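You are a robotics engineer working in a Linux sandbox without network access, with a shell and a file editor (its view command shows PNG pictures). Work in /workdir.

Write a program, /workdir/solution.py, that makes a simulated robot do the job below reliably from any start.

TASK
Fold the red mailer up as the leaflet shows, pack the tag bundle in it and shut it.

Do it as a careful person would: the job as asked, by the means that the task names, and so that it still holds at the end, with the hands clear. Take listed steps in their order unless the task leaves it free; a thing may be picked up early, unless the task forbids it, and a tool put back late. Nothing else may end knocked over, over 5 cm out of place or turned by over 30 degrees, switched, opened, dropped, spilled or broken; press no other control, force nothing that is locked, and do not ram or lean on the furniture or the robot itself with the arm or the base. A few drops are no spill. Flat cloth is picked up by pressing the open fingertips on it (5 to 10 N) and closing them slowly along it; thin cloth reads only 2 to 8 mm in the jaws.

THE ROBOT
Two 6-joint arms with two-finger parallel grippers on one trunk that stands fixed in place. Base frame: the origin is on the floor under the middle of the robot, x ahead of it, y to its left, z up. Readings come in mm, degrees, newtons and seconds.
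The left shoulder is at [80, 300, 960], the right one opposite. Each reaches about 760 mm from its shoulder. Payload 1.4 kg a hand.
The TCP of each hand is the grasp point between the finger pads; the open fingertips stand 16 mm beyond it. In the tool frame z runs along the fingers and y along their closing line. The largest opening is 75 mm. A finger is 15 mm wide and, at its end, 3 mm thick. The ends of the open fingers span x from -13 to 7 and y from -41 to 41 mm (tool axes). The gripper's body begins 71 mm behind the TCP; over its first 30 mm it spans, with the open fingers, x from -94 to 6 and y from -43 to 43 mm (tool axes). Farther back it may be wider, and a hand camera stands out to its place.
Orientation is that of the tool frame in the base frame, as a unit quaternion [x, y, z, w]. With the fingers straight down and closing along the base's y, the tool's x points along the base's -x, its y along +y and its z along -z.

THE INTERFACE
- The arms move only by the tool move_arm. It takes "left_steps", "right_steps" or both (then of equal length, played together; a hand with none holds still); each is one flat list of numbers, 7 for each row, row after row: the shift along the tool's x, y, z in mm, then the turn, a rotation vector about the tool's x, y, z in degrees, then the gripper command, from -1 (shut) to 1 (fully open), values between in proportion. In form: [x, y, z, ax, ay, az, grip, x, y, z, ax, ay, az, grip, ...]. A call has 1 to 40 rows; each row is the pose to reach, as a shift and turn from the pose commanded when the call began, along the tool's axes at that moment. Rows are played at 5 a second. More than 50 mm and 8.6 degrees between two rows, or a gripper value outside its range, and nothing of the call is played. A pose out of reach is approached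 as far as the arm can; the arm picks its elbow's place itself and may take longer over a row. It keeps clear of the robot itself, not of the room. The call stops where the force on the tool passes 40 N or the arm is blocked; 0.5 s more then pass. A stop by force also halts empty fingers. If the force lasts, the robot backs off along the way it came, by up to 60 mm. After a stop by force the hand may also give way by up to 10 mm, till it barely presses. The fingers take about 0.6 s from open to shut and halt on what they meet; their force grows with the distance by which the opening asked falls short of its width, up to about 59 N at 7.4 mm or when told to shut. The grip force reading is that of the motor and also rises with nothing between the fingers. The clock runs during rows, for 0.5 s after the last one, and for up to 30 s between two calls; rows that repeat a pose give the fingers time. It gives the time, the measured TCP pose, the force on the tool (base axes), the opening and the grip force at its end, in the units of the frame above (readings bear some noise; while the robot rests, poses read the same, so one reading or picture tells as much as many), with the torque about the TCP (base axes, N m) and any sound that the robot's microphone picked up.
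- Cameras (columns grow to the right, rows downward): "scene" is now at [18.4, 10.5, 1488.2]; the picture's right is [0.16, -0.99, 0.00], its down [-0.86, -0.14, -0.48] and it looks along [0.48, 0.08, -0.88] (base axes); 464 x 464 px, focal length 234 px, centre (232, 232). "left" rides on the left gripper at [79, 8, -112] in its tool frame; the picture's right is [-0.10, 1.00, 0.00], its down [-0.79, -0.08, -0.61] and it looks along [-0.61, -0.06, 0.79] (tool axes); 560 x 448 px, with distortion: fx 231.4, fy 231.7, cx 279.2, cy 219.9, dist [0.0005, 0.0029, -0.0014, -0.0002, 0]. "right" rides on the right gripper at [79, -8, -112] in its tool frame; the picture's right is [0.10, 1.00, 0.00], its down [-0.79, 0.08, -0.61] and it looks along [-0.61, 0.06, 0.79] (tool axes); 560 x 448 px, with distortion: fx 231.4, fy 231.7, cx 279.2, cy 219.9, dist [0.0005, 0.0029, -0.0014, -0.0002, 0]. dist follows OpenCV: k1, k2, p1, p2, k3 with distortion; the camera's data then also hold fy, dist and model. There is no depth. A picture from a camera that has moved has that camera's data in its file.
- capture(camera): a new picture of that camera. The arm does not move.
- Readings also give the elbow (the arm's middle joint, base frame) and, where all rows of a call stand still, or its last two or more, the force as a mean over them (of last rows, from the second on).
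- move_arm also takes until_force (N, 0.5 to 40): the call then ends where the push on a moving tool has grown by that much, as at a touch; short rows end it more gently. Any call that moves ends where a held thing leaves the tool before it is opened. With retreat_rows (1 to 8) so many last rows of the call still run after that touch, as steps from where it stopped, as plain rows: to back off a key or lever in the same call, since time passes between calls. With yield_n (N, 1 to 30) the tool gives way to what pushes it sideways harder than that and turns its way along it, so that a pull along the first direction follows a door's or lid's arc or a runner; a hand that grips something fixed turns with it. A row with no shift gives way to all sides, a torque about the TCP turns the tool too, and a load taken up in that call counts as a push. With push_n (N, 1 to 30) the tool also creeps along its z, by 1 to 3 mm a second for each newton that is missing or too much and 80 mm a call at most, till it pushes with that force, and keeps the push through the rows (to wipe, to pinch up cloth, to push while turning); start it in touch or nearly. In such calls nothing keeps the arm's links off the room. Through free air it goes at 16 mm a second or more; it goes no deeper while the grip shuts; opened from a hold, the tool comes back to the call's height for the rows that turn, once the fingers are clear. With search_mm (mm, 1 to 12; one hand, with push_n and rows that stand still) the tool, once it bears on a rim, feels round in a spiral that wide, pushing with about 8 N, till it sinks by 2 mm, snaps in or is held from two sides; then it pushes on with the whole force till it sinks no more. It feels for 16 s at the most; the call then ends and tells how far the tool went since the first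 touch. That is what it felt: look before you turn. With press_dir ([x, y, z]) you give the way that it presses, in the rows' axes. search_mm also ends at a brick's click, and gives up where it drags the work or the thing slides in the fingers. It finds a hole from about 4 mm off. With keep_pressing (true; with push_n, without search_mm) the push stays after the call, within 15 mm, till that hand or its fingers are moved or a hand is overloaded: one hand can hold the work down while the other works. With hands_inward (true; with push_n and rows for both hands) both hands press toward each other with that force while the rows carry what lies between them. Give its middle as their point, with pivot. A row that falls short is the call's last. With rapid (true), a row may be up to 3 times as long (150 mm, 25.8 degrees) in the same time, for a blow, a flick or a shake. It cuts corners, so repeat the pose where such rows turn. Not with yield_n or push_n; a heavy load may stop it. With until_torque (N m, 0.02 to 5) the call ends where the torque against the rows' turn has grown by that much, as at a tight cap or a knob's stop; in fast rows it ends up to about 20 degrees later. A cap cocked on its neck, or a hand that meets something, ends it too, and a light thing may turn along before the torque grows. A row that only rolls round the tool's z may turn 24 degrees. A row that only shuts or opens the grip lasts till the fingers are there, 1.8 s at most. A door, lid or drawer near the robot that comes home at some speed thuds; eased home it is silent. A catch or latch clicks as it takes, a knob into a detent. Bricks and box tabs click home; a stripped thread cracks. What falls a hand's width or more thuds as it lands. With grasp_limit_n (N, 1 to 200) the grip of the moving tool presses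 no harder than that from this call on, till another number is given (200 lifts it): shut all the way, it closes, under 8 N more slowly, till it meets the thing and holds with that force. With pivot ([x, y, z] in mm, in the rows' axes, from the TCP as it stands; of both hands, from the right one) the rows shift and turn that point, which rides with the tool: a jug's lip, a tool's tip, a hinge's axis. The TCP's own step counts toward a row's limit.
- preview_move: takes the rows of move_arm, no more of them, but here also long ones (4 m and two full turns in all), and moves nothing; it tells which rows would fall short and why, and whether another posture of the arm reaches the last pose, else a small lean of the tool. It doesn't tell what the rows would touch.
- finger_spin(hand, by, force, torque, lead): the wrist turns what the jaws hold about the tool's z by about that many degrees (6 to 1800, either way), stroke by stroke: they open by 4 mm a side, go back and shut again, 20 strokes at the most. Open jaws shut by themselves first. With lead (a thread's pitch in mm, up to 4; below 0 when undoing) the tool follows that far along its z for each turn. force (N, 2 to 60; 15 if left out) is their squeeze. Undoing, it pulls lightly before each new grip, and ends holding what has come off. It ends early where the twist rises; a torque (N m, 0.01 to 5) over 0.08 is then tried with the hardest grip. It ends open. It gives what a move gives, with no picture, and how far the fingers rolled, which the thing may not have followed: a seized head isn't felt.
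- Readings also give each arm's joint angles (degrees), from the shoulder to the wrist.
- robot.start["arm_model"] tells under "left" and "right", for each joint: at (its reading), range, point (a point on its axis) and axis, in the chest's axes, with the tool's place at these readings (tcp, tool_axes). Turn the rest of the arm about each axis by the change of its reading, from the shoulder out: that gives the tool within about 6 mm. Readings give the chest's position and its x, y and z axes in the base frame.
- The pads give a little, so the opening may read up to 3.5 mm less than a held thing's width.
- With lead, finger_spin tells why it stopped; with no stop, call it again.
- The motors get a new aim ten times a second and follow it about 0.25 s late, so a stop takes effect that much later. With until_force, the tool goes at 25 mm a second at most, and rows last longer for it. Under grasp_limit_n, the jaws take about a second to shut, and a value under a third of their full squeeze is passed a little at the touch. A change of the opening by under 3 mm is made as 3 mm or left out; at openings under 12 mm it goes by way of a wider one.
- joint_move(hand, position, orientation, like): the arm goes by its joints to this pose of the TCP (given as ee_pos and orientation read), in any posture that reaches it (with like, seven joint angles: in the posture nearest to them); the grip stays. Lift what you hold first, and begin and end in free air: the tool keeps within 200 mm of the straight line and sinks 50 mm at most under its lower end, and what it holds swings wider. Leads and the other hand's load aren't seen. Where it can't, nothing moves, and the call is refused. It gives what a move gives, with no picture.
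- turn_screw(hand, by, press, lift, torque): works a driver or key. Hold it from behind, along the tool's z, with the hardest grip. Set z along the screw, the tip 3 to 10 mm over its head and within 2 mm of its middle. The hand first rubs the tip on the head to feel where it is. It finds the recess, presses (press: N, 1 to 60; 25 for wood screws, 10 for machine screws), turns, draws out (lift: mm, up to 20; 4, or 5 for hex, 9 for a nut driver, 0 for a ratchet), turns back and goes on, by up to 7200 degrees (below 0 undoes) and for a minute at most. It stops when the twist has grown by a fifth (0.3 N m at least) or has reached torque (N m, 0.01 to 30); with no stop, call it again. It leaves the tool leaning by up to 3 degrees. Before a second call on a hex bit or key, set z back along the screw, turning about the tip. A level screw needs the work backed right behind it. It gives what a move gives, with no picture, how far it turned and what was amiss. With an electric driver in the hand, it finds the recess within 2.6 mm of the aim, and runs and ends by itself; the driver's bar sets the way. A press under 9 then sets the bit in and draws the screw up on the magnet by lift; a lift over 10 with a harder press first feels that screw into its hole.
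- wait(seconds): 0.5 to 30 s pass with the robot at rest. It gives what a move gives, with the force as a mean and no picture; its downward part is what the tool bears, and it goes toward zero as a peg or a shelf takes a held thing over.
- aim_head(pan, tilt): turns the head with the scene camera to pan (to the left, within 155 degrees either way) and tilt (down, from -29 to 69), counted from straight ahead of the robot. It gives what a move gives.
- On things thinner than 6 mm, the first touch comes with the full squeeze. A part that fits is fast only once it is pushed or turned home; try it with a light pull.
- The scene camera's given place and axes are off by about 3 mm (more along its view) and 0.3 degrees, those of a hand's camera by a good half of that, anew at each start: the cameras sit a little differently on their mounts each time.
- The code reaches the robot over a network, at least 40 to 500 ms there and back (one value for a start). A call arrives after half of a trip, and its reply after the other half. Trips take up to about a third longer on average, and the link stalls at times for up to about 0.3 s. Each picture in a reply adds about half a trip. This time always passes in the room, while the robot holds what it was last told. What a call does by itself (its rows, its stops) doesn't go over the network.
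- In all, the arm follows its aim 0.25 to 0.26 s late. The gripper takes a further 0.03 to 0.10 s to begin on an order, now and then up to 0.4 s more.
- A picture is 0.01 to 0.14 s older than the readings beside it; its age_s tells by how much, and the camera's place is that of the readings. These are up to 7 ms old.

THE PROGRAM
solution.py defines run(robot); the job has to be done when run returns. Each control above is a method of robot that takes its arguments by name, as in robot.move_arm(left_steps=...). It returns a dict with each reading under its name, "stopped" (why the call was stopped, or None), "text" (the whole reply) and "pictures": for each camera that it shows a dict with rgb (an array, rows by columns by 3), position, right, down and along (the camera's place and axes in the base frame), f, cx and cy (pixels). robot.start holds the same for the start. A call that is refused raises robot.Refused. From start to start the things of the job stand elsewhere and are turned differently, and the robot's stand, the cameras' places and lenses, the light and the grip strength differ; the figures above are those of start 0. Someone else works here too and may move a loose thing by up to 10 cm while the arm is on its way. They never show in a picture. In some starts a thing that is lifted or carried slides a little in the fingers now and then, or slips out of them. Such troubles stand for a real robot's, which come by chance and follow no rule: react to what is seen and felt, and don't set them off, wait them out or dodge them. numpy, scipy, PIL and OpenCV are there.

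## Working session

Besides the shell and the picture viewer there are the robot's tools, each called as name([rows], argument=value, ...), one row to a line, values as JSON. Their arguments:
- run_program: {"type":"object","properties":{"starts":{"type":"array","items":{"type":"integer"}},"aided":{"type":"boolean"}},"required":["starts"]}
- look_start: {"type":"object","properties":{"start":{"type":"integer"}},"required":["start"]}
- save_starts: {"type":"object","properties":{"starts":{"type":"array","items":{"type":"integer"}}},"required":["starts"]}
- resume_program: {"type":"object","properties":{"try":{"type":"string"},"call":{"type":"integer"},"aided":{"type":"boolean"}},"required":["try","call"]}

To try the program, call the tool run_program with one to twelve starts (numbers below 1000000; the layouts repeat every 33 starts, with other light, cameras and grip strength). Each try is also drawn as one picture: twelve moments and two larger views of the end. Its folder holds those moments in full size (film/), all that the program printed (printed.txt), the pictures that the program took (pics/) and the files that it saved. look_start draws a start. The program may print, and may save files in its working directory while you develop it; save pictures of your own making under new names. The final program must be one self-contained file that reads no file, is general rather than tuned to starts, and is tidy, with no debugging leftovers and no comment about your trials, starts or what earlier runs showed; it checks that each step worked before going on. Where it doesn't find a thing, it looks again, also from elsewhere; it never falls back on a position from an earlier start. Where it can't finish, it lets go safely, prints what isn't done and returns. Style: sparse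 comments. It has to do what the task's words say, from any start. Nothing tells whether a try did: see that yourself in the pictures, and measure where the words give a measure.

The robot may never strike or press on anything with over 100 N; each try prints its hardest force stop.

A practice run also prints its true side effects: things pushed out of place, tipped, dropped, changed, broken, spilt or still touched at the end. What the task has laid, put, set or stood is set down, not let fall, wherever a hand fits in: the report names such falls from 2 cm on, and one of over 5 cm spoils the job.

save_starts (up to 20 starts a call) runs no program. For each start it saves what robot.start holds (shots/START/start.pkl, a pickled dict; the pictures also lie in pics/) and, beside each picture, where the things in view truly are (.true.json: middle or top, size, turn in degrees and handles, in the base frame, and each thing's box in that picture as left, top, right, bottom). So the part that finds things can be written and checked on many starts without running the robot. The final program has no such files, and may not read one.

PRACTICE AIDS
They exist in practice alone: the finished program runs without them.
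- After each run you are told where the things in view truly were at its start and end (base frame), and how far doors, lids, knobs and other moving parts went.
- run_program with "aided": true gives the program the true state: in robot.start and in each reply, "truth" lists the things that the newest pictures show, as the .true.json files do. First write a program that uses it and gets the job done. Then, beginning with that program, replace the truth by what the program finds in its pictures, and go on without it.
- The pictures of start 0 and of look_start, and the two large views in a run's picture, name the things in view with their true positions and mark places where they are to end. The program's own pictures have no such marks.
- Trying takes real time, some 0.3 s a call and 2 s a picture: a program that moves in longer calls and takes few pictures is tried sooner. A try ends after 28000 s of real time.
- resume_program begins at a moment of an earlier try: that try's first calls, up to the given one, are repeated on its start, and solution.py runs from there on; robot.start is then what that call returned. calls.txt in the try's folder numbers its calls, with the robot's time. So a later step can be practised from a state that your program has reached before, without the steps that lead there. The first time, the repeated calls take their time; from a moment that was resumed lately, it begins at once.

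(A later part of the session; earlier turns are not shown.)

```bash
cd /workdir && cat dev/d_arm.py dev/e_room.py dev/f_hands.py
```

```text
# ---------------------------------------------------------------- moving

POINT = vec(0, 0, 16)  # the ends of the shut fingers, in the tool frame
SHUT, OPEN = 0.0, 75.0


class Trouble(Exception):
    pass


class Aim:
    """A wanted place p of a point of the tool, with its orientation, opening and the force it is to push with."""

    def __init__(self, p, R, width=SHUT, push=(0, 0, 0), tip=POINT):
        self.p, self.R, self.width = np.array(p, float), R, width
        self.push, self.tip = np.array(push, float), np.array(tip, float)

    def but(self, **changes):
        return Aim(**{**vars(self), **changes})

    def shifted(self, by, **changes):
        return self.but(p=self.p + by, **changes)

    def about(self, tip):
        return self.but(p=self.p + self.R @ (tip - self.tip), tip=tip)

    def tcp(self):
        return self.p - self.R @ self.tip

    def toward(self, b, t):
        def mix(x, y):
            return x + (y - x) * t
        return Aim(mix(self.p, b.p), self.R @ spin(rotvec(self.R.T @ b.R) * t), mix(self.width, b.width),
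                   mix(self.push, b.push), mix(self.tip, b.tip))


class Arm:
    def __init__(self, hand, reading):
        self.hand, self.cal, self.astray = hand, CAL_MEAN.copy(), False
        self.read(reading)
        self.sent = self.q.copy()
        self.aim = self.actual()

    def read(self, reading):
        R = Rotation.from_quat(reading[self.hand + '_orientation']).as_matrix()
        self.q = ik(self.hand, np.array(reading[self.hand + '_ee_pos'], float), R)[0]
        self.width = reading[self.hand + '_gripper_width']
        self.force = np.array(reading[self.hand + '_contact_force'], float)

    def bent(self):
        return self.q + sag(self.hand, self.q) + FLEX * (self.q - self.sent)

    def actual(self, tip=POINT):
        return Aim(*true_pose(self.hand, self.cal, self.bent()), self.width, tip=0 * UP).about(tip)

    def joints(self, aim):
        """The angles to command for an aim, and their margin."""
        B, base = spin([self.cal[9], self.cal[10], 0]), shoulder(self.hand)
        q, margin = ik(self.hand, base + B.T @ (aim.tcp() - base - self.cal[6:9]), B.T @ aim.R)
        p, R, axes, points = fk(self.hand, q)
        give = (1 + FLEX) * np.degrees(levers(axes, points, p + R @ aim.tip) @ aim.push / STIFF)
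        return q - self.cal[:6] - sag(self.hand, q) + give, margin

    def aim_at(self, q, width):
        return Aim(*true_pose(self.hand, self.cal, q + sag(self.hand, q)), width, tip=0 * UP).about(POINT)

    def pushing(self, tip=POINT):
        """The force that the tool pushes with, told from the joints' give."""
        p, R, axes, points = fk(self.hand, self.q)
        weight = 1 / vec(1.3, 1.5, 1.5, 0.1, 0.1, 0.1)
        A = levers(axes, points, p + R @ tip) * weight[:, None]
        return np.linalg.lstsq(A, np.radians(self.sent - self.q) * STIFF * weight, rcond=None)[0]


class Motion:
    def __init__(self, robot):
        self.robot = robot
        self.arms = {h: Arm(h, robot.start) for h in HANDS}
        self.heard = ''

    def line(self, hand, aims, speed=120, start=None):
        """Rows along straight lines through the aims."""
        arm = self.arms[hand]
        rows, a = [], start or arm.aim
        for b in aims:
            a = a.about(b.tip)
            (p0, R0), (p1, R1) = (fk(hand, arm.joints(x)[0])[:2] for x in (a, b))
            far = max(np.linalg.norm(p1 - p0), np.linalg.norm(b.p - a.p))
            n = int(max(far / (speed / 5), np.linalg.norm(rotvec(R0.T @ R1)) / min(7, speed / 10),
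                        abs(b.width - a.width) / 25) + 0.99) or 1
            rows += [a.toward(b, (i + 1) / n) for i in range(n)]
            a = b
        return rows

    def swing(self, hand, aim, start=None, pace=1.0):
        """Rows on which the joints turn evenly."""
        arm = self.arms[hand]
        start = start or arm.aim
        q0, q1 = arm.joints(start)[0], arm.joints(aim)[0]
        poses = [fk(hand, q0 + (q1 - q0) * t)[:2] for t in np.linspace(0, 1, 9)]
        steps = [max(np.linalg.norm(b[0] - a[0]) / 42, np.linalg.norm(rotvec(a[1].T @ b[1])) / 7.5)
                 for a, b in zip(poses, poses[1:])]
        n = int(max(8 * max(steps) / pace, abs(aim.width - start.width) / 25)) + 1
        return [arm.aim_at(q0 + (q1 - q0) * t, start.width + (aim.width - start.width) * t)
                for t in np.arange(1, n) / n] + [aim]

    def play(self, rows, **options):
        """Plays the rows of one hand or both."""
        for hand, aims in rows.items():
            if min(self.arms[hand].joints(aim)[1] for aim in aims) < 0:
                raise Trouble(f"the {hand} arm doesn't reach")
        count = max(map(len, rows.values()))
        for first in range(0, count, 40):
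            steps, ends = {}, {}
            for hand, aims in rows.items():
                arm = self.arms[hand]
                p0, R0 = fk(hand, arm.sent)[:2]
                steps[hand + '_steps'] = numbers = []
                for i in range(first, min(first + 40, count)):
                    aim = aims[min(i, len(aims) - 1)]
                    q = arm.joints(aim)[0]
                    p, R = fk(hand, q)[:2]
                    numbers += map(float, [*(R0.T @ (p - p0)), *rotvec(R0.T @ R), np.clip(aim.width / 37.5 - 1, -1, 1)])
                    ends[hand] = q, aim
            try:
                self.take(self.robot.move_arm(**steps, **options), ends)
            except self.robot.Refused as refusal:
                raise Trouble(str(refusal))

    def take(self, reply, ends):
        self.heard += reply['text']
        short = reply['stopped'] or ('out of reach' in reply['text'] and 'out of reach')
        for hand, arm in self.arms.items():
            arm.read(reply)
            if hand in ends:
                arm.sent, arm.aim = ends[hand]
                if short:
                    arm.sent, arm.astray = arm.q.copy(), True
                    arm.aim = arm.actual()
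        if short:
            raise Trouble(f'the arm stopped: {short}')

    def go(self, hand, *aims, speed=120, **options):
        self.play({hand: self.line(hand, aims, speed)}, **options)

    def together(self, aims, speed):
        self.play({hand: self.line(hand, way, speed) for hand, way in aims.items()})

    def pause(self, seconds):
        self.take(self.robot.wait(seconds=seconds), {})


# ---------------------------------------------------------------- room for the hands

def block(*corners):
    hull = ConvexHull(np.array(corners, float))
    return np.unique(hull.equations.round(5), axis=0), hull.points


def slab(*levels):
    """A convex piece from its cuts across the tool: (z, x from, x to, y from, y to) each."""
    return block(*[(x, y, z) for z, x0, x1, y0, y1 in levels for x in (x0, x1) for y in (y0, y1)])


FINGER = [slab((16, -5, 7, 0, 2.8), (-13, -33, 7, 0, 9)), slab((-13, -33, 7, 0, 9), (-52, -72, 7, 0, 25), (-68, -80, 7, 0, 25))]
PALM = [slab((-64, -94, 7, -43, 43), (-101, -94, 7, -43, 43)), slab((-101, -78, -10, -34, 34), (-170, -78, -10, -34, 34)),
        slab((-100, -10, 100, -20, 20), (-138, -10, 100, -20, 20))]
# balls round the links: link, place, radius
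BALLS = np.array([(0, 0, 0, -150, 43), (0, 12, 0, -80, 36), (0, 16, 0, -17, 36), (1, -5, 0, -60, 49), (1, -67, 0, 0, 36),
                  (1, 0, 0, -6, 36), (2, -44, 0, -150, 33), (2, -55, 22, -72, 41), (2, -55, -22, -72, 41),
                  (2, -20, 0, -35, 30), (2, 88, 0, -120, 14)], float)


def skin(pieces, step=14):
    """Points along the edges of convex pieces."""
    points = [a + (b - a) * t for _, corners in pieces for i, a in enumerate(corners) for j, b in enumerate(corners[:i])
              if i ^ j in (1, 2) or i - j == 4 for t in np.linspace(0, 1, int(np.linalg.norm(b - a) / step) + 2)]
    return np.unique(np.round(points, 2), axis=0)


FINGER_SKIN, PALM_SKIN = skin(FINGER), skin(PALM, 20)


def hand_points(aim):
    finger = FINGER_SKIN + (0, aim.width / 2, 0)
    return np.vstack([finger, finger * (1, -1, 1), PALM_SKIN]) @ aim.R.T + aim.tcp()


def hand_gap(aim, points):
    """How far each point is from the hand."""
    local = (points - aim.tcp()) @ aim.R
    beside = np.column_stack([local[:, 0], np.abs(local[:, 1]) - aim.width / 2, local[:, 2]])
    return np.min([(p @ planes[:, :3].T + planes[:, 3]).max(1)
                   for p, pieces in ((beside, FINGER), (local, PALM)) for planes, _ in pieces], axis=0)


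def arm_balls(hand, q):
    p, R, axes, points = fk(hand, q)
    links = [(frame(points[k] - points[k - 1], cross(axes[1], points[k] - points[k - 1])), points[k]) for k in (3, 4)]
    links.append((R, p))
    return np.array([links[int(b[0])][0] @ b[1:4] + links[int(b[0])][1] for b in BALLS])


def arms_gap(left, right):
    """The room between the two arms' links, from their balls."""
    gap = np.linalg.norm(left[:, None] - right, axis=2) - BALLS[:, 4:] - BALLS[:, 4]
    gap[7:, 7:] = np.inf
    return gap.min()


def body_gap(points, radius=0):
    """How far points stay from the slab that carries the arms."""
    ahead, above = points[:, 0] - 170, np.abs(points[:, 2] - 830) - 40
    return (np.hypot(np.maximum(ahead, 0), np.maximum(above, 0)) + np.minimum(np.maximum(ahead, above), 0) - radius).min()


def arm_pieces(hand, q, aim):
    """The arm and its hand as convex pieces, a little too large, for masking them in pictures."""
    ball = np.array([unit(v) for v in np.mgrid[-1:2, -1:2, -1:2].reshape(3, -1).T if v.any()])
    points = fk(hand, q)[3]
    links = [np.vstack([a + (b - a) * t + ball * 52 for t in (0, 0.5, 1)]) for a, b in zip(points[1:4], points[2:5])]
    fingers = [(skin([piece]) + (0, aim.width / 2, 0)) * (1, side, 1) for piece in FINGER for side in (1, -1)]
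    return links, [piece @ aim.R.T + aim.tcp() for piece in fingers + [skin([piece]) for piece in PALM]]


# ---------------------------------------------------------------- hands at the table

PARK = vec(-45, 0, 100, 70, 90, 0)


def pointing(azimuth, tilt):
    return vec(cos(azimuth) * sin(tilt), sin(azimuth) * sin(tilt), -cos(tilt))


def lowest_tip(R):
    """The point of the shut fingers that meets the table first."""
    return vec(1 - np.clip(30 * R[2, 0], -6, 6), -np.clip(15 * R[2, 1], -2.7, 2.7), 16)


def facing(hand, p, z, x, most=106):
    """An orientation with z as given and x as near to the wanted way as the wrist can roll."""
    R = frame(z, x)
    for _ in range(4):
        roll = ik(hand, p - R @ POINT, R)[0][5]
        R = R @ spin([0, 0, SIGN[hand] * (roll - np.clip(roll, -most, most))])
    return R


class Hands(Motion):
    def __init__(self, robot):
        super().__init__(robot)
        self.box = self.bundle = self.table = None

    def shape(self, hand, aim):
        q, margin = self.arms[hand].joints(aim)
        return aim, hand_points(aim), arm_balls(hand, q), margin

    def room(self, hand, aims, other=None, card=None, floor=None, alone=True):
        """The least room, in mm, that a hand has at these aims; a joint's margin counts 1 mm a degree."""
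        beside, its_points, its_balls, _ = self.shape(OTHER[hand], other or self.arms[OTHER[hand]].aim)
        gaps = []
        for aim, points, balls, margin in (self.shape(hand, aim) for aim in aims):
            gaps.append([margin, arms_gap(balls, its_balls), hand_gap(aim, its_points).min(), hand_gap(beside, points).min(),
                         body_gap(points), body_gap(balls[:7], BALLS[:7, 4]),
                         points[-len(PALM_SKIN):, 2].min() - TABLE if floor is None else points[:, 2].min() - TABLE - floor,
                         99 if card is None else hand_gap(aim, card).min(),
                         self.table.leaflet_gap(points)])
        self.gaps = np.min(gaps, axis=0)
        return self.gaps.min() if alone else self.gaps[1:4].min()

    def things(self):
        points = card_points(self.box)
        return points if self.bundle is None else np.vstack([points, self.bundle.points()])

    def travel(self, hand, goal):
        """Takes a free hand to a goal on a way that keeps clear of everything."""
        arm, things = self.arms[hand], self.things()
        start = arm.aim.but(push=0 * UP)
        middle = (arm.joints(start)[0] + arm.joints(goal)[0]) / 2
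        park = arm.aim_at(PARK, goal.width)
        ways = [[]] + [[arm.aim_at(middle - (0, up, 0, 0, 0, 0), goal.width)] for up in (8, 16, 26)]
        for up in (50, 110):
            a, b = start.shifted(UP * up), goal.shifted(UP * up)
            ways += [[a], [b], [a, b]]
        a, b = (x.shifted(-50 * x.R[:, 2] + 20 * UP) for x in (start, goal))
        ways += [[a], [b], [a, b], [park], [a, park, b]]
        needed = min(self.room(hand, [start, goal], card=things, floor=0) - 3, 15)
        best = -np.inf, None
        for way in ways:
            stops = [start] + way + [goal]
            rows = sum((self.swing(hand, b, a) for a, b in zip(stops, stops[1:])), [])
            best = max(best, (self.room(hand, rows, card=things, floor=0), rows), key=lambda x: x[0])
            if best[0] >= needed:
                break
        if best[0] < min(needed, 2):
            raise Trouble(f'no free way for the {hand} hand')
        self.play({hand: best[1]})

    def parked(self, hand):
        return np.abs(self.arms[hand].sent - PARK).max() < 10

    def park(self, *hands):
        for hand in hands or HANDS:
            if not self.parked(hand):
                self.travel(hand, self.arms[hand].aim_at(PARK, SHUT))

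    def hold(self, hand, work, boxes, spots, force=20):
        """Pins the bottom down, clear of the other hand's work and of the card in all these states."""
        card = np.vstack([card_points(box, ['bottom']) for box in boxes])
        card = card[card[:, 2] > TABLE + 4]
        work = work[::max(len(work) // 7, 1)] + work[-1:]
        out = np.degrees(np.arctan2(*(self.box.origin - shoulder(hand))[1::-1]))

        def options():
            for tilt in (30, 20, 42):
                for azimuth in (0, 25, 50, -25, 75):
                    for roll in (0, 45, -45, 90, -90):
                        R = frame(pointing(out - SIGN[hand] * azimuth, tilt), -pointing(out, 90)) @ spin([0, 0, roll])
                        yield from (Aim(self.box.at(u, v, CARD), R, tip=lowest_tip(R)) for u, v in spots)

        def room(aim):
            own = self.room(hand, [aim], work[-1], card if len(card) else None)
            return own if own < 4 else min(own, self.room(OTHER[hand], work, aim, alone=False))

        aim = choose(options(), room)
        if self.room(hand, [aim], alone=False) < min(room(aim), 15):
            self.park(OTHER[hand])
        self.press(hand, aim, force)

    def press(self, hand, aim, force):
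        self.travel(hand, aim.shifted(-aim.R[:, 2] * 60))
        self.go(hand, aim.shifted(-aim.R[:, 2] * 4), speed=100)
        self.go(hand, aim.shifted(UP * 2), aim.but(push=-UP * 4), aim.but(push=-UP * force), speed=50)

    def let_go(self, hand, back=70):
        aim = self.arms[hand].aim.but(push=0 * UP)
        self.go(hand, aim, aim.shifted(UP * 4), aim.shifted(-aim.R[:, 2] * back), speed=90)


def choose(options, room, enough=10, least=0):
    """The first option with enough room, else the one with the most."""
    best = -np.inf, None
    for option in options:
        best = max(best, (room(option), option), key=lambda x: x[0])
        if best[0] >= enough:
            break
    if best[0] < least:
        raise Trouble('no room for the hands')
    return best[1]
```

```bash
cd /workdir && cat dev/g_eyes.py dev/h_move.py
```

```text
# ---------------------------------------------------------------- looking

HEAD_AIMS = (10, 60), (-15, 55), (30, 50)
FLAT = doubts(angle=0.1)


def camera_pose(hand, cal, mount):
    q, offset, axes = mount
    p, R = true_pose(hand, cal, q)
    return p + R @ (offset + cal[11:14]), R @ spin(cal[14:17]) @ axes


def apart(a, b):
    """How far a thing has moved between two places, its turn counted too."""
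    return np.linalg.norm(a.place[:2] - b.place[:2]) + 1.5 * abs(wrap(a.place[2] - b.place[2]))


class Eyes(Hands):
    def __init__(self, robot):
        super().__init__(robot)
        self.scene_error = np.zeros(6)
        self.sights = []  # for each place of the flat blank: that place and the cameras' poses as it showed them

    def look(self, camera):
        view = View(self.robot.capture(camera=camera)['pictures'][camera])
        view.camera = camera
        if camera in HANDS:
            arm = self.arms[camera]
            p, R = fk(camera, arm.q)[:2]
            view.mount = arm.bent(), R.T @ (view.position - p), R.T @ view.axes
            view.position, view.axes = camera_pose(camera, arm.cal, view.mount)
        else:
            view.mount = view.position, view.axes
            view = view.nudged(self.scene_error)
        for hand, arm in self.arms.items():
            links, own = arm_pieces(hand, arm.q, arm.actual())
            view.hidden |= cv2.dilate(view.paint(own if hand == camera else links + own), np.ones((5, 5), np.uint8))
        return view

    def see(self, *guesses, loose=(), place=(8, 8, 5), angle=3):
        """Looks where the mailer stands and how it is folded, starting from each guess at its creases."""
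        views = [self.look(camera) for camera in ('scene', *HANDS) if camera == 'scene' or not self.parked(camera)]
        doubt = doubts(place, angle, loose)
        fit = max((Fit(views, self.box.but(guess), doubt) for guess in guesses or [{}]), key=Fit.cover)
        if fit.share < 0.55:
            found = search_mailer(views[0], fit.mailer)
            fit = max([fit] + [Fit(views, self.box.but(guess).at_place(found.place), doubt) for guess in guesses or [{}]], key=Fit.cover)
        self.saw(views, guesses, doubt, fit)  #D
        if fit.share < 0.3 or fit.matched < 25:
            raise Trouble("the mailer doesn't show as expected")
        self.box = fit.mailer
        return self.box

    def find_bundle(self):
        """Finds the bundle from the head, turning it and clearing the view where need be."""
        for attempt in range(3):
            bundle = search_bundle(self.look('scene'))
            if bundle is None and attempt:
                bundle = self.scan_for_bundle()
            if bundle is not None:
                self.bundle = bundle
                return bundle
            self.park('right', *['left'] * attempt)
        raise Trouble("the tag bundle doesn't show")

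    def scan_for_bundle(self):
        for y in (-150, -50, -250):
            try:
                self.travel('right', Aim((380, y, TABLE + 200), frame(pointing(10, 25), (1, 0, 0)) @ spin([0, 0, 180]), OPEN))
            except Trouble:
                continue
            bundle = search_bundle(self.look('right'))
            if bundle is not None:
                return bundle

    def survey(self):
        """Finds the flat blank, the table and the bundle."""
        self.play({hand: self.swing(hand, arm.aim_at(PARK, SHUT)) for hand, arm in self.arms.items()})
        for pan, tilt in HEAD_AIMS:
            self.take(self.robot.aim_head(pan=pan, tilt=tilt), {})
            view = self.look('scene')
            fit = Fit([view], search_mailer(view, Mailer((450, 100, 0))), FLAT)
            if fit.share > 0.6 and fit.matched > 100:
                return self.take_stock(view, fit.mailer)
        raise Trouble("the mailer doesn't show")

    def take_stock(self, view, blank):
        self.box, self.bundle = Mailer(blank.place), search_bundle(view)
        if self.bundle is not None:
            view.hidden |= cv2.dilate(view.paint([self.bundle.points()]), np.ones((5, 5), np.uint8))
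        self.table = search_table(view, blank.at(0, 45))
        self.stocked(view)  #D

    def viewpoints(self, hand, count, seen):
        """Poses, as unlike each other as can be, from which a hand's camera has the blank in view."""
        arm, things, options = self.arms[hand], self.things(), []
        toward = unit((shoulder(hand) - self.box.origin) * (1, 1, 0))
        out = np.degrees(np.arctan2(-toward[1], -toward[0]))
        far = np.linalg.norm((shoulder(hand) - self.box.origin)[:2])
        target = self.box.at(0, 30) + toward * np.clip(far - 520, 0, 160)
        for tilt, azimuth in [(5, 0)] + [(tilt, azimuth) for tilt in (25, 45) for azimuth in (0, -45, 45, -90, 90)]:
            for roll in range(-100, 101, 25):
                R = frame(pointing(out + azimuth, tilt), -pointing(out, 90)) @ spin([0, 0, roll])
                gaze = R @ unit((-0.4, 0, 0.9))
                aim = Aim(target + gaze * min(190 / gaze[2], -190) - R @ vec(79, 0, -128), R)
                aim = aim.shifted(UP * max(TABLE + 65 - aim.p[2], 0))
                q, margin = arm.joints(aim)
                if margin > 10 and gaze[2] < -0.6 and self.room(hand, [aim], card=things, floor=20) > 10 and self.gaps[4:].min() > 25:
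                    options.append((q, aim))
        picked = []
        while len(picked) < min(count, len(options)):
            known = seen + [q for q, _ in picked] or [vec(0, 45, 100, 30, 90, 100)]
            picked.append(max(options, key=lambda o: min(np.linalg.norm((o[0] - q) * (2, 1, 1, 1, 1, 0.6)) for q in known)))
        return [aim for _, aim in sorted(picked, key=lambda o: o[0][5])]

    def sight(self, view):
        """The camera's pose as the flat blank shows it, with the weight of that, or None."""
        view.doubt = 25, 5
        fit = Fit([view], self.box, FLAT / 1000, (40, 40, 30, 24, 16, 16, 10, 6, 4, 3, 2))
        self.sighted(view, fit)  #D
        if fit.share > 0.7 and fit.matched > 60:
            spread = fit.spread[-7:-1, -7:-1] + np.diag(np.repeat((0.4, 0.08), 3) ** 2)
            return view.camera, view.mount, fit.views[0].position, fit.views[0].axes, np.linalg.inv(np.linalg.cholesky(spread))

    def calibrate(self, count):
        """Learns the errors of both arms and all cameras from views of the flat blank."""
        for _ in range(3):
            self.park()
            blank = self.box = Mailer(self.see(angle=0.1).place)
            earlier, sights = copy.copy(self.sights), []
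            self.sights.append((blank, sights))
            for hand in HANDS:
                seen = [s[1][0] for _, group in earlier for s in group if s[0] == hand]
                for aim in self.viewpoints(hand, count, seen):
                    self.travel(hand, aim)
                    sights += filter(None, [self.sight(self.look(hand))])
                self.park(hand)
            view = self.look('scene')
            sight = self.sight(view)
            if sight and np.linalg.norm(sight[2] - view.position) < 25 and apart(Fit([self.look('scene')], blank, FLAT).mailer, blank) < 2.5:
                sights.append(sight)
                return self.adjust()
            self.sights = earlier
        raise Trouble("the mailer doesn't lie still")

    def adjust(self):
        size = len(CAL_MEAN)

        def parts(x):
            return dict(zip(HANDS, (x[:size], x[size:2 * size]))), x[2 * size:2 * size + 6], x[2 * size + 6:].reshape(-1, 3)

        def misfit(x):
            cal, scene, shifts = parts(x)
            rows = [(cal[hand] - CAL_MEAN) / CAL_SD for hand in HANDS] + [scene / np.repeat((3, 0.35), 3)]
            for (blank, sights), shift in zip(self.sights, shifts):
                turn = spin([0, 0, shift[2]])
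                for camera, mount, position, axes, weight in sights:
                    p, R = camera_pose(camera, cal[camera], mount) if camera in HANDS else (mount[0] + scene[:3], spin(scene[3:]) @ mount[1])
                    p, R = blank.origin + turn.T @ (p - blank.origin - vec(*shift[:2], 0)), turn.T @ R
                    rows.append(weight @ np.r_[p - position, rotvec(R @ axes.T)])
            return np.concatenate(rows)
        first = np.r_[self.arms['left'].cal, self.arms['right'].cal, self.scene_error, np.zeros(3 * len(self.sights))]
        solved = least_squares(misfit, first, loss='soft_l1', f_scale=3, max_nfev=30)
        self.adjusted(solved)  #D
        cal, self.scene_error, shifts = parts(solved.x)
        for hand, arm in self.arms.items():
            arm.cal = cal[hand]
            arm.aim = arm.aim_at(arm.sent, arm.aim.width)
        self.take_stock(self.look('scene'), Mailer(self.box.place + shifts[-1]))


# ---------------------------------------------------------------- moving the blank and the bundle about

SPOTS = [vec(u, v, CARD) for u, v in ((-104, 0), (104, 0), (0, 138), (0, 0), (0, -66), (-155, 0), (155, 0), (0, 203))]
BLANK = card_points(Mailer((0, 0, 0)))[::2] - TABLE * UP
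GRIP_STYLES = [(tilt, turn, flip) for tilt in (0, 10, 20, 30, 40) for turn in (0, 180) for flip in (1, -1)]


def blank_points(place):
    return BLANK @ spin([0, 0, place[2]]).T + vec(*place[:2], TABLE)


def places_between(*stops, step=12):
    path = [stops[0]]
    for a, b in zip(stops, stops[1:]):
        count = int((np.linalg.norm((b - a)[:2]) + 2.4 * abs(b[2] - a[2])) / step) + 1
        path += [a + (b - a) * (i + 1) / count for i in range(count)]
    return path


def outward(hand, p):
    """The bearing and distance of a point from a shoulder."""
    x, y = (p - shoulder(hand))[:2]
    return np.degrees(np.arctan2(y, x)), np.hypot(x, y)


def leaning(hand, p, tilt):
    """The shut fingers on a point, the hand leaning toward its shoulder."""
    out = outward(hand, p)[0]
    R = frame(pointing(out - 15 * SIGN[hand], tilt), -pointing(out, 90))
    return Aim(p, R, tip=lowest_tip(R))


def bundle_grip(bundle, style, lift=0.0):
    tilt, turn, flip = style
    R = bundle.R @ spin([0, 0, turn]) @ frame(vec(-sin(tilt), 0, -cos(tilt)), vec(flip, 0, 0))
    return Aim(bundle.origin + UP * (7 + lift) + R[:, 2] * (8, 8, 0), R, OPEN, tip=lowest_tip(R) * (1, 0, 1))


class Mover(Eyes):
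    @property
    def first_place(self):
        """Where the left hand reaches the tip of the flat lid."""
        return vec(max(380, self.table.front + 52), 110, 0)

    @property
    def edge_place(self):
        return vec(self.table.front + 70, 100, -90)

    @property
    def bench_place(self):
        return vec(max(410, self.table.front + 54), 75, -90)

    def blank_room(self, place, bundle):
        points = blank_points(place)
        return min(self.table.leaflet_gap(points), points[:, 0].min() - 130, self.table.margin(Mailer(place).at(0, 45)) - 25,
                   99 if bundle is None else bundle.gap(points))

    def route(self, bundle):
        """Places along which the flat blank gets to the first place, and whether they have room enough."""
        start, goal = self.box.place, self.first_place
        turn = -wrap(start[2])
        goals = [vec(*goal[:2], start[2] + t) for t in (turn, turn - 360 * np.sign(turn))[:1 + (abs(turn) > 120)]]
        needed = min(self.blank_room(start, bundle) - 3, self.blank_room(goal, bundle) - 3, 18)

        def options():
            yield from ((start, end) for end in goals)
            for dx, dy in ((0, 0), (0, 40), (-30, 40), (0, 80), (30, 40), (-30, 90), (30, 90), (0, 130), (-40, 140), (-30, 0), (0, -40)):
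                for end in goals:
                    x, y = goal[:2] + (dx, dy)
                    yield from ((start, vec(x, y, start[2]), end), (start, vec(x, y, end[2]), end),
                                (start, vec(x, y, start[2]), vec(x, y, end[2]), end))

        def room(stops):
            return min(self.blank_room(place, bundle) for place in places_between(*stops, step=25))
        stops = choose(options(), room, needed, -np.inf)
        return stops, room(stops) >= needed

    def shove_plan(self, path):
        """Fingertips of both hands on the flat blank along a path of its places, or None."""
        checked = [Mailer(path[i]) for i in np.linspace(0, len(path) - 1, 5).astype(int)]
        things = None if self.bundle is None else self.bundle.points()
        best = 2, None
        for spots in ((a, b) for a in SPOTS for b in SPOTS if np.linalg.norm(a - b) > 145):
            points = [[blank.at(*spot) for spot in spots] for blank in checked]
            far = [max(outward(hand, p[k])[1] for p in points) for k, hand in enumerate(HANDS)]
            if max(far) > 640 or min(min(a[1] - b[1] - 10, *map(self.table.margin, (a, b))) for a, b in points) < 12:
                continue
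            tilts = [np.clip((d - 440) / 3.6, 12, 44) for d in far]
            aims = [[leaning(hand, p[k], tilts[k]) for k, hand in enumerate(HANDS)] for p in points]
            best = max(best, (min(min(self.room('left', [a], b, things), self.room('right', [b], a, things)) for a, b in aims),
                              (spots, tilts)), key=lambda x: x[0])
            if best[0] > 12:
                break
        if best[1]:
            return {hand: [leaning(hand, Mailer(place).at(*spot), tilt) for place in path]
                    for hand, spot, tilt in zip(HANDS, *best[1])}

    def drag(self, rows, force):
        """Presses fingertips down, takes along what lies under them, and lifts them."""
        self.together({h: [r[0].shifted(UP * 3), r[0].but(push=-UP * 4), r[0].but(push=-UP * force)] for h, r in rows.items()}, 50)
        ends, drags = {}, {}
        for hand, aims in rows.items():
            ways = np.gradient([a.p for a in aims], axis=0)
            ways /= np.linalg.norm(ways, axis=1, keepdims=True) + 0.5
            pulls = [a.but(push=force * (0.55 * way - UP)) for a, way in zip(aims, ways)]
            drags[hand] = self.line(hand, pulls[:1], 70), pulls, self.line(hand, [pulls[-1], aims[-1].but(push=-force * UP)], 70, pulls[-1])
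            ends[hand] = [aims[-1], aims[-1].shifted(UP * 30)]
        lead = max(len(first) for first, _, _ in drags.values())
        self.play({hand: first + first[-1:] * (lead - len(first)) + pulls + last for hand, (first, pulls, last) in drags.items()})
        self.together(ends, 60)

    def bring_blank(self):
        """Shoves and turns the flat blank to the first place."""
        for _ in range(12):
            blank = self.box
            miss = self.first_place - blank.place
            if np.abs(miss[:2]).max() < 15 and abs(wrap(miss[2])) < 7:
                return self.park()
            *stops, end = self.route(self.bundle)[0]
            past = end - stops[-1]
            path = places_between(*stops, end + np.clip(past / 2, (-4, -4, -8), (4, 4, 8)))
            plans = (self.shove_plan(path[:count]) for count in dict.fromkeys(max(int(len(path) * t), 3) for t in (1, 0.75, 0.55, 0.4, 0.25, 0.12)))
            rows = next(filter(None, plans), None) or self.pull_plan()
            for hand in HANDS:
                if hand not in rows or self.room(OTHER[hand], [rows.get(OTHER[hand], rows[hand])[0]], alone=False) < 10:
                    self.park(hand)
            for hand, aims in rows.items():
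                self.travel(hand, aims[0].shifted(UP * 30))
            if apart(self.see(angle=0.1), blank) < 8:
                self.drag(rows, 16)
                self.box = blank.at_place(path[len(next(iter(rows.values()))) - 1] if len(rows) == 2 else (*self.first_place[:2], blank.place[2]))
                self.see(place=(15, 15, 12), angle=0.1)
        raise Trouble("the flat mailer doesn't go to its place")

    def pull_plan(self):
        """One fingertip draws the blank to where both hands reach it."""
        start, end = self.box.at(0, 25, CARD), self.box.at_place((*self.first_place[:2], self.box.place[2])).at(0, 25, CARD)
        hand = min(HANDS, key=lambda h: outward(h, start)[1])
        tilt = np.clip((outward(hand, start)[1] - 440) / 3.6, 12, 44)
        return {hand: [leaning(hand, start + (end - start) * t, tilt) for t in np.linspace(0, 1, int(np.linalg.norm(end - start) / 12) + 2)]}

    def bundle_room(self, bundle):
        """How far a bundle stays from where the mailer is going to be worked on."""
        blanks = [blank_points(place) for place in places_between(self.first_place, self.edge_place, step=50)]
        side = np.mgrid[-75:76:15, -245:1:15, 0:1].reshape(3, -1).T + vec(*self.bench_place[:2], TABLE)
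        return bundle.gap(np.vstack(blanks + [side, blank_points(self.bench_place)]))

    def clear_bundle(self):
        """Puts the bundle aside if it lies in the way of the folding."""
        for _ in range(3):
            bundle = self.bundle or self.find_bundle()
            if bundle.gap(card_points(self.box)) > 3 and self.bundle_room(bundle) > 8 and self.route(bundle)[1]:
                return self.park()
            table, card = self.table, card_points(self.box)

            def merit(place):
                gaps = (self.bundle_room(place), place.gap(card), table.leaflet_gap(place.points()) - 15, table.margin(place.origin) - 15,
                        place.origin[1] - table.right - 30 * abs(sin(place.place[2])))
                return min(*gaps, 30) + min(gaps) / 10 - max(outward('right', place.origin)[1] - 520, 0) / 6 - apart(place, bundle) / 100
            places = [Bundle((x, y, turn)) for x in np.arange(table.front + 60, table.front + 400, 25)
                      for y in table.right + vec(42, 65, 90) for turn in (0, 25, 55, 90)]
            places = sorted(places, key=merit, reverse=True)[:14]
            places = [place for place in places[:8] if self.route(place)[1]] + places
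            if not any(self.carry_bundle(place) for place in places):
                self.drag_bundle(places[0].origin)
            self.park()
            self.see(angle=0.1)
            self.find_bundle()

    def grip_style(self, goal, lift, card):
        def room(style):
            aims = [bundle_grip(self.bundle, style, up) for up in (0, 60)]
            aims += [bundle_grip(goal, style, lift + up).but(width=58) for up in (0, 55)]
            own = self.room('right', aims)
            return own if own < 5 or card is None else min(own, hand_gap(aims[2], card).min() + 9)
        style = choose(GRIP_STYLES, room, 8, -np.inf)
        return style if room(style) > 4 else None

    def carry_bundle(self, goal, box=None):
        """Takes the bundle to a place, low over the table or into the box; False if the arm can't."""
        hand, lift = 'right', 0 if box is None else CARD
        card = None if box is None else card_points(box, ['bottom'])
        for _ in range(4):
            styles = [(self.grip_style(place, lift, card), place) for place in (goal, Bundle(goal.place + (0, 0, 180)))]
            style, goal = min(styles, key=lambda x: 99 if x[0] is None else x[0][0])
            if style is None:
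                return False
            self.travel(hand, bundle_grip(self.bundle, style, 60))
            expected, self.bundle = self.bundle, search_bundle(self.look(hand), self.bundle.origin) or self.find_bundle()
            self.bundled()  #D
            self.bundle = min((Bundle(self.bundle.place + (0, 0, turn)) for turn in (0, 180)), key=lambda b: apart(b, expected))
            if apart(self.bundle, expected) < 20 and not self.parked(hand):
                break
        else:
            raise Trouble("the tag bundle doesn't lie still")
        grasp = bundle_grip(self.bundle, style)
        self.go(hand, grasp.shifted(UP * 35), grasp, speed=80)
        grasp = grasp.but(width=SHUT)
        self.go(hand, *[grasp] * 6, grasp_limit_n=20)
        self.bundle = None
        self.check_hold()
        put = bundle_grip(goal, style, lift).but(width=SHUT)
        if box is None:
            self.play({hand: self.line(hand, [grasp.shifted(UP * 10)], 60) + self.line(hand, [put.shifted(UP * 10)], 130, grasp.shifted(UP * 10))})
        else:
            side = unit((grasp.p - put.p) * (1, 1, 0))
            beside = put.p + side * min(np.linalg.norm((grasp.p - put.p)[:2]), 175)
            beside = grasp.toward(put, 1 if np.linalg.norm(grasp.p - put.p) > 170 else 0).but(p=beside)
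            self.go(hand, grasp.shifted(UP * 12), beside.shifted(UP * 12), beside.shifted(UP * 56), put.shifted(box.way(25, -3, 56)),
                    put.shifted(box.way(0, -2, 52)), speed=130)
        self.check_hold()
        self.go(hand, put.shifted(UP * 6), put.but(push=-UP * 3), speed=50)
        self.go(hand, *[put.but(width=61)] * 3, put.shifted(UP * 20, width=61), put.shifted(UP * 65, width=61), speed=80)
        self.bundle = goal
        return True

    def check_hold(self):
        if not 48 < self.arms['right'].width < 60:
            raise Trouble("the tag bundle isn't in the fingers")

    def drag_bundle(self, goal):
        """Draws the bundle over the table with a fingertip on its top."""
        hand = 'right'
        for _ in range(4):
            bundle = self.bundle
            along = np.clip((shoulder(hand) - bundle.origin) @ bundle.R[:, 0] / 10, -25, 25) * bundle.R[:, 0]
            start, end = (p + along + UP * Bundle.SIZE[2] for p in (bundle.origin, goal))

            def fingertip(p, roll):
                out, far = outward(hand, p)
                R = frame(pointing(out, np.clip((max(far, outward(hand, start)[1] - 60) - 430) / 4, 20, 64)), -pointing(out, 90)) @ spin([0, 0, roll])
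                return Aim(p, R, tip=lowest_tip(R))
            ways = ([fingertip(start + (end - start) * t, roll) for t in np.linspace(0, 1, int(np.linalg.norm(end - start) / 12) + 2)] for roll in (90, -90))
            rows = choose(ways, lambda aims: self.room(hand, aims[::3], card=card_points(self.box)))
            self.travel(hand, rows[0].shifted(UP * 35))
            self.bundle = search_bundle(self.look(hand), bundle.origin) or search_bundle(self.look('scene')) or bundle
            self.bundled()  #D
            if np.linalg.norm(self.bundle.origin - bundle.origin) < 10:
                self.drag({hand: rows}, 7)
                self.bundle = Bundle((*goal[:2], bundle.place[2]))
                return
        raise Trouble("the tag bundle doesn't lie still")
```

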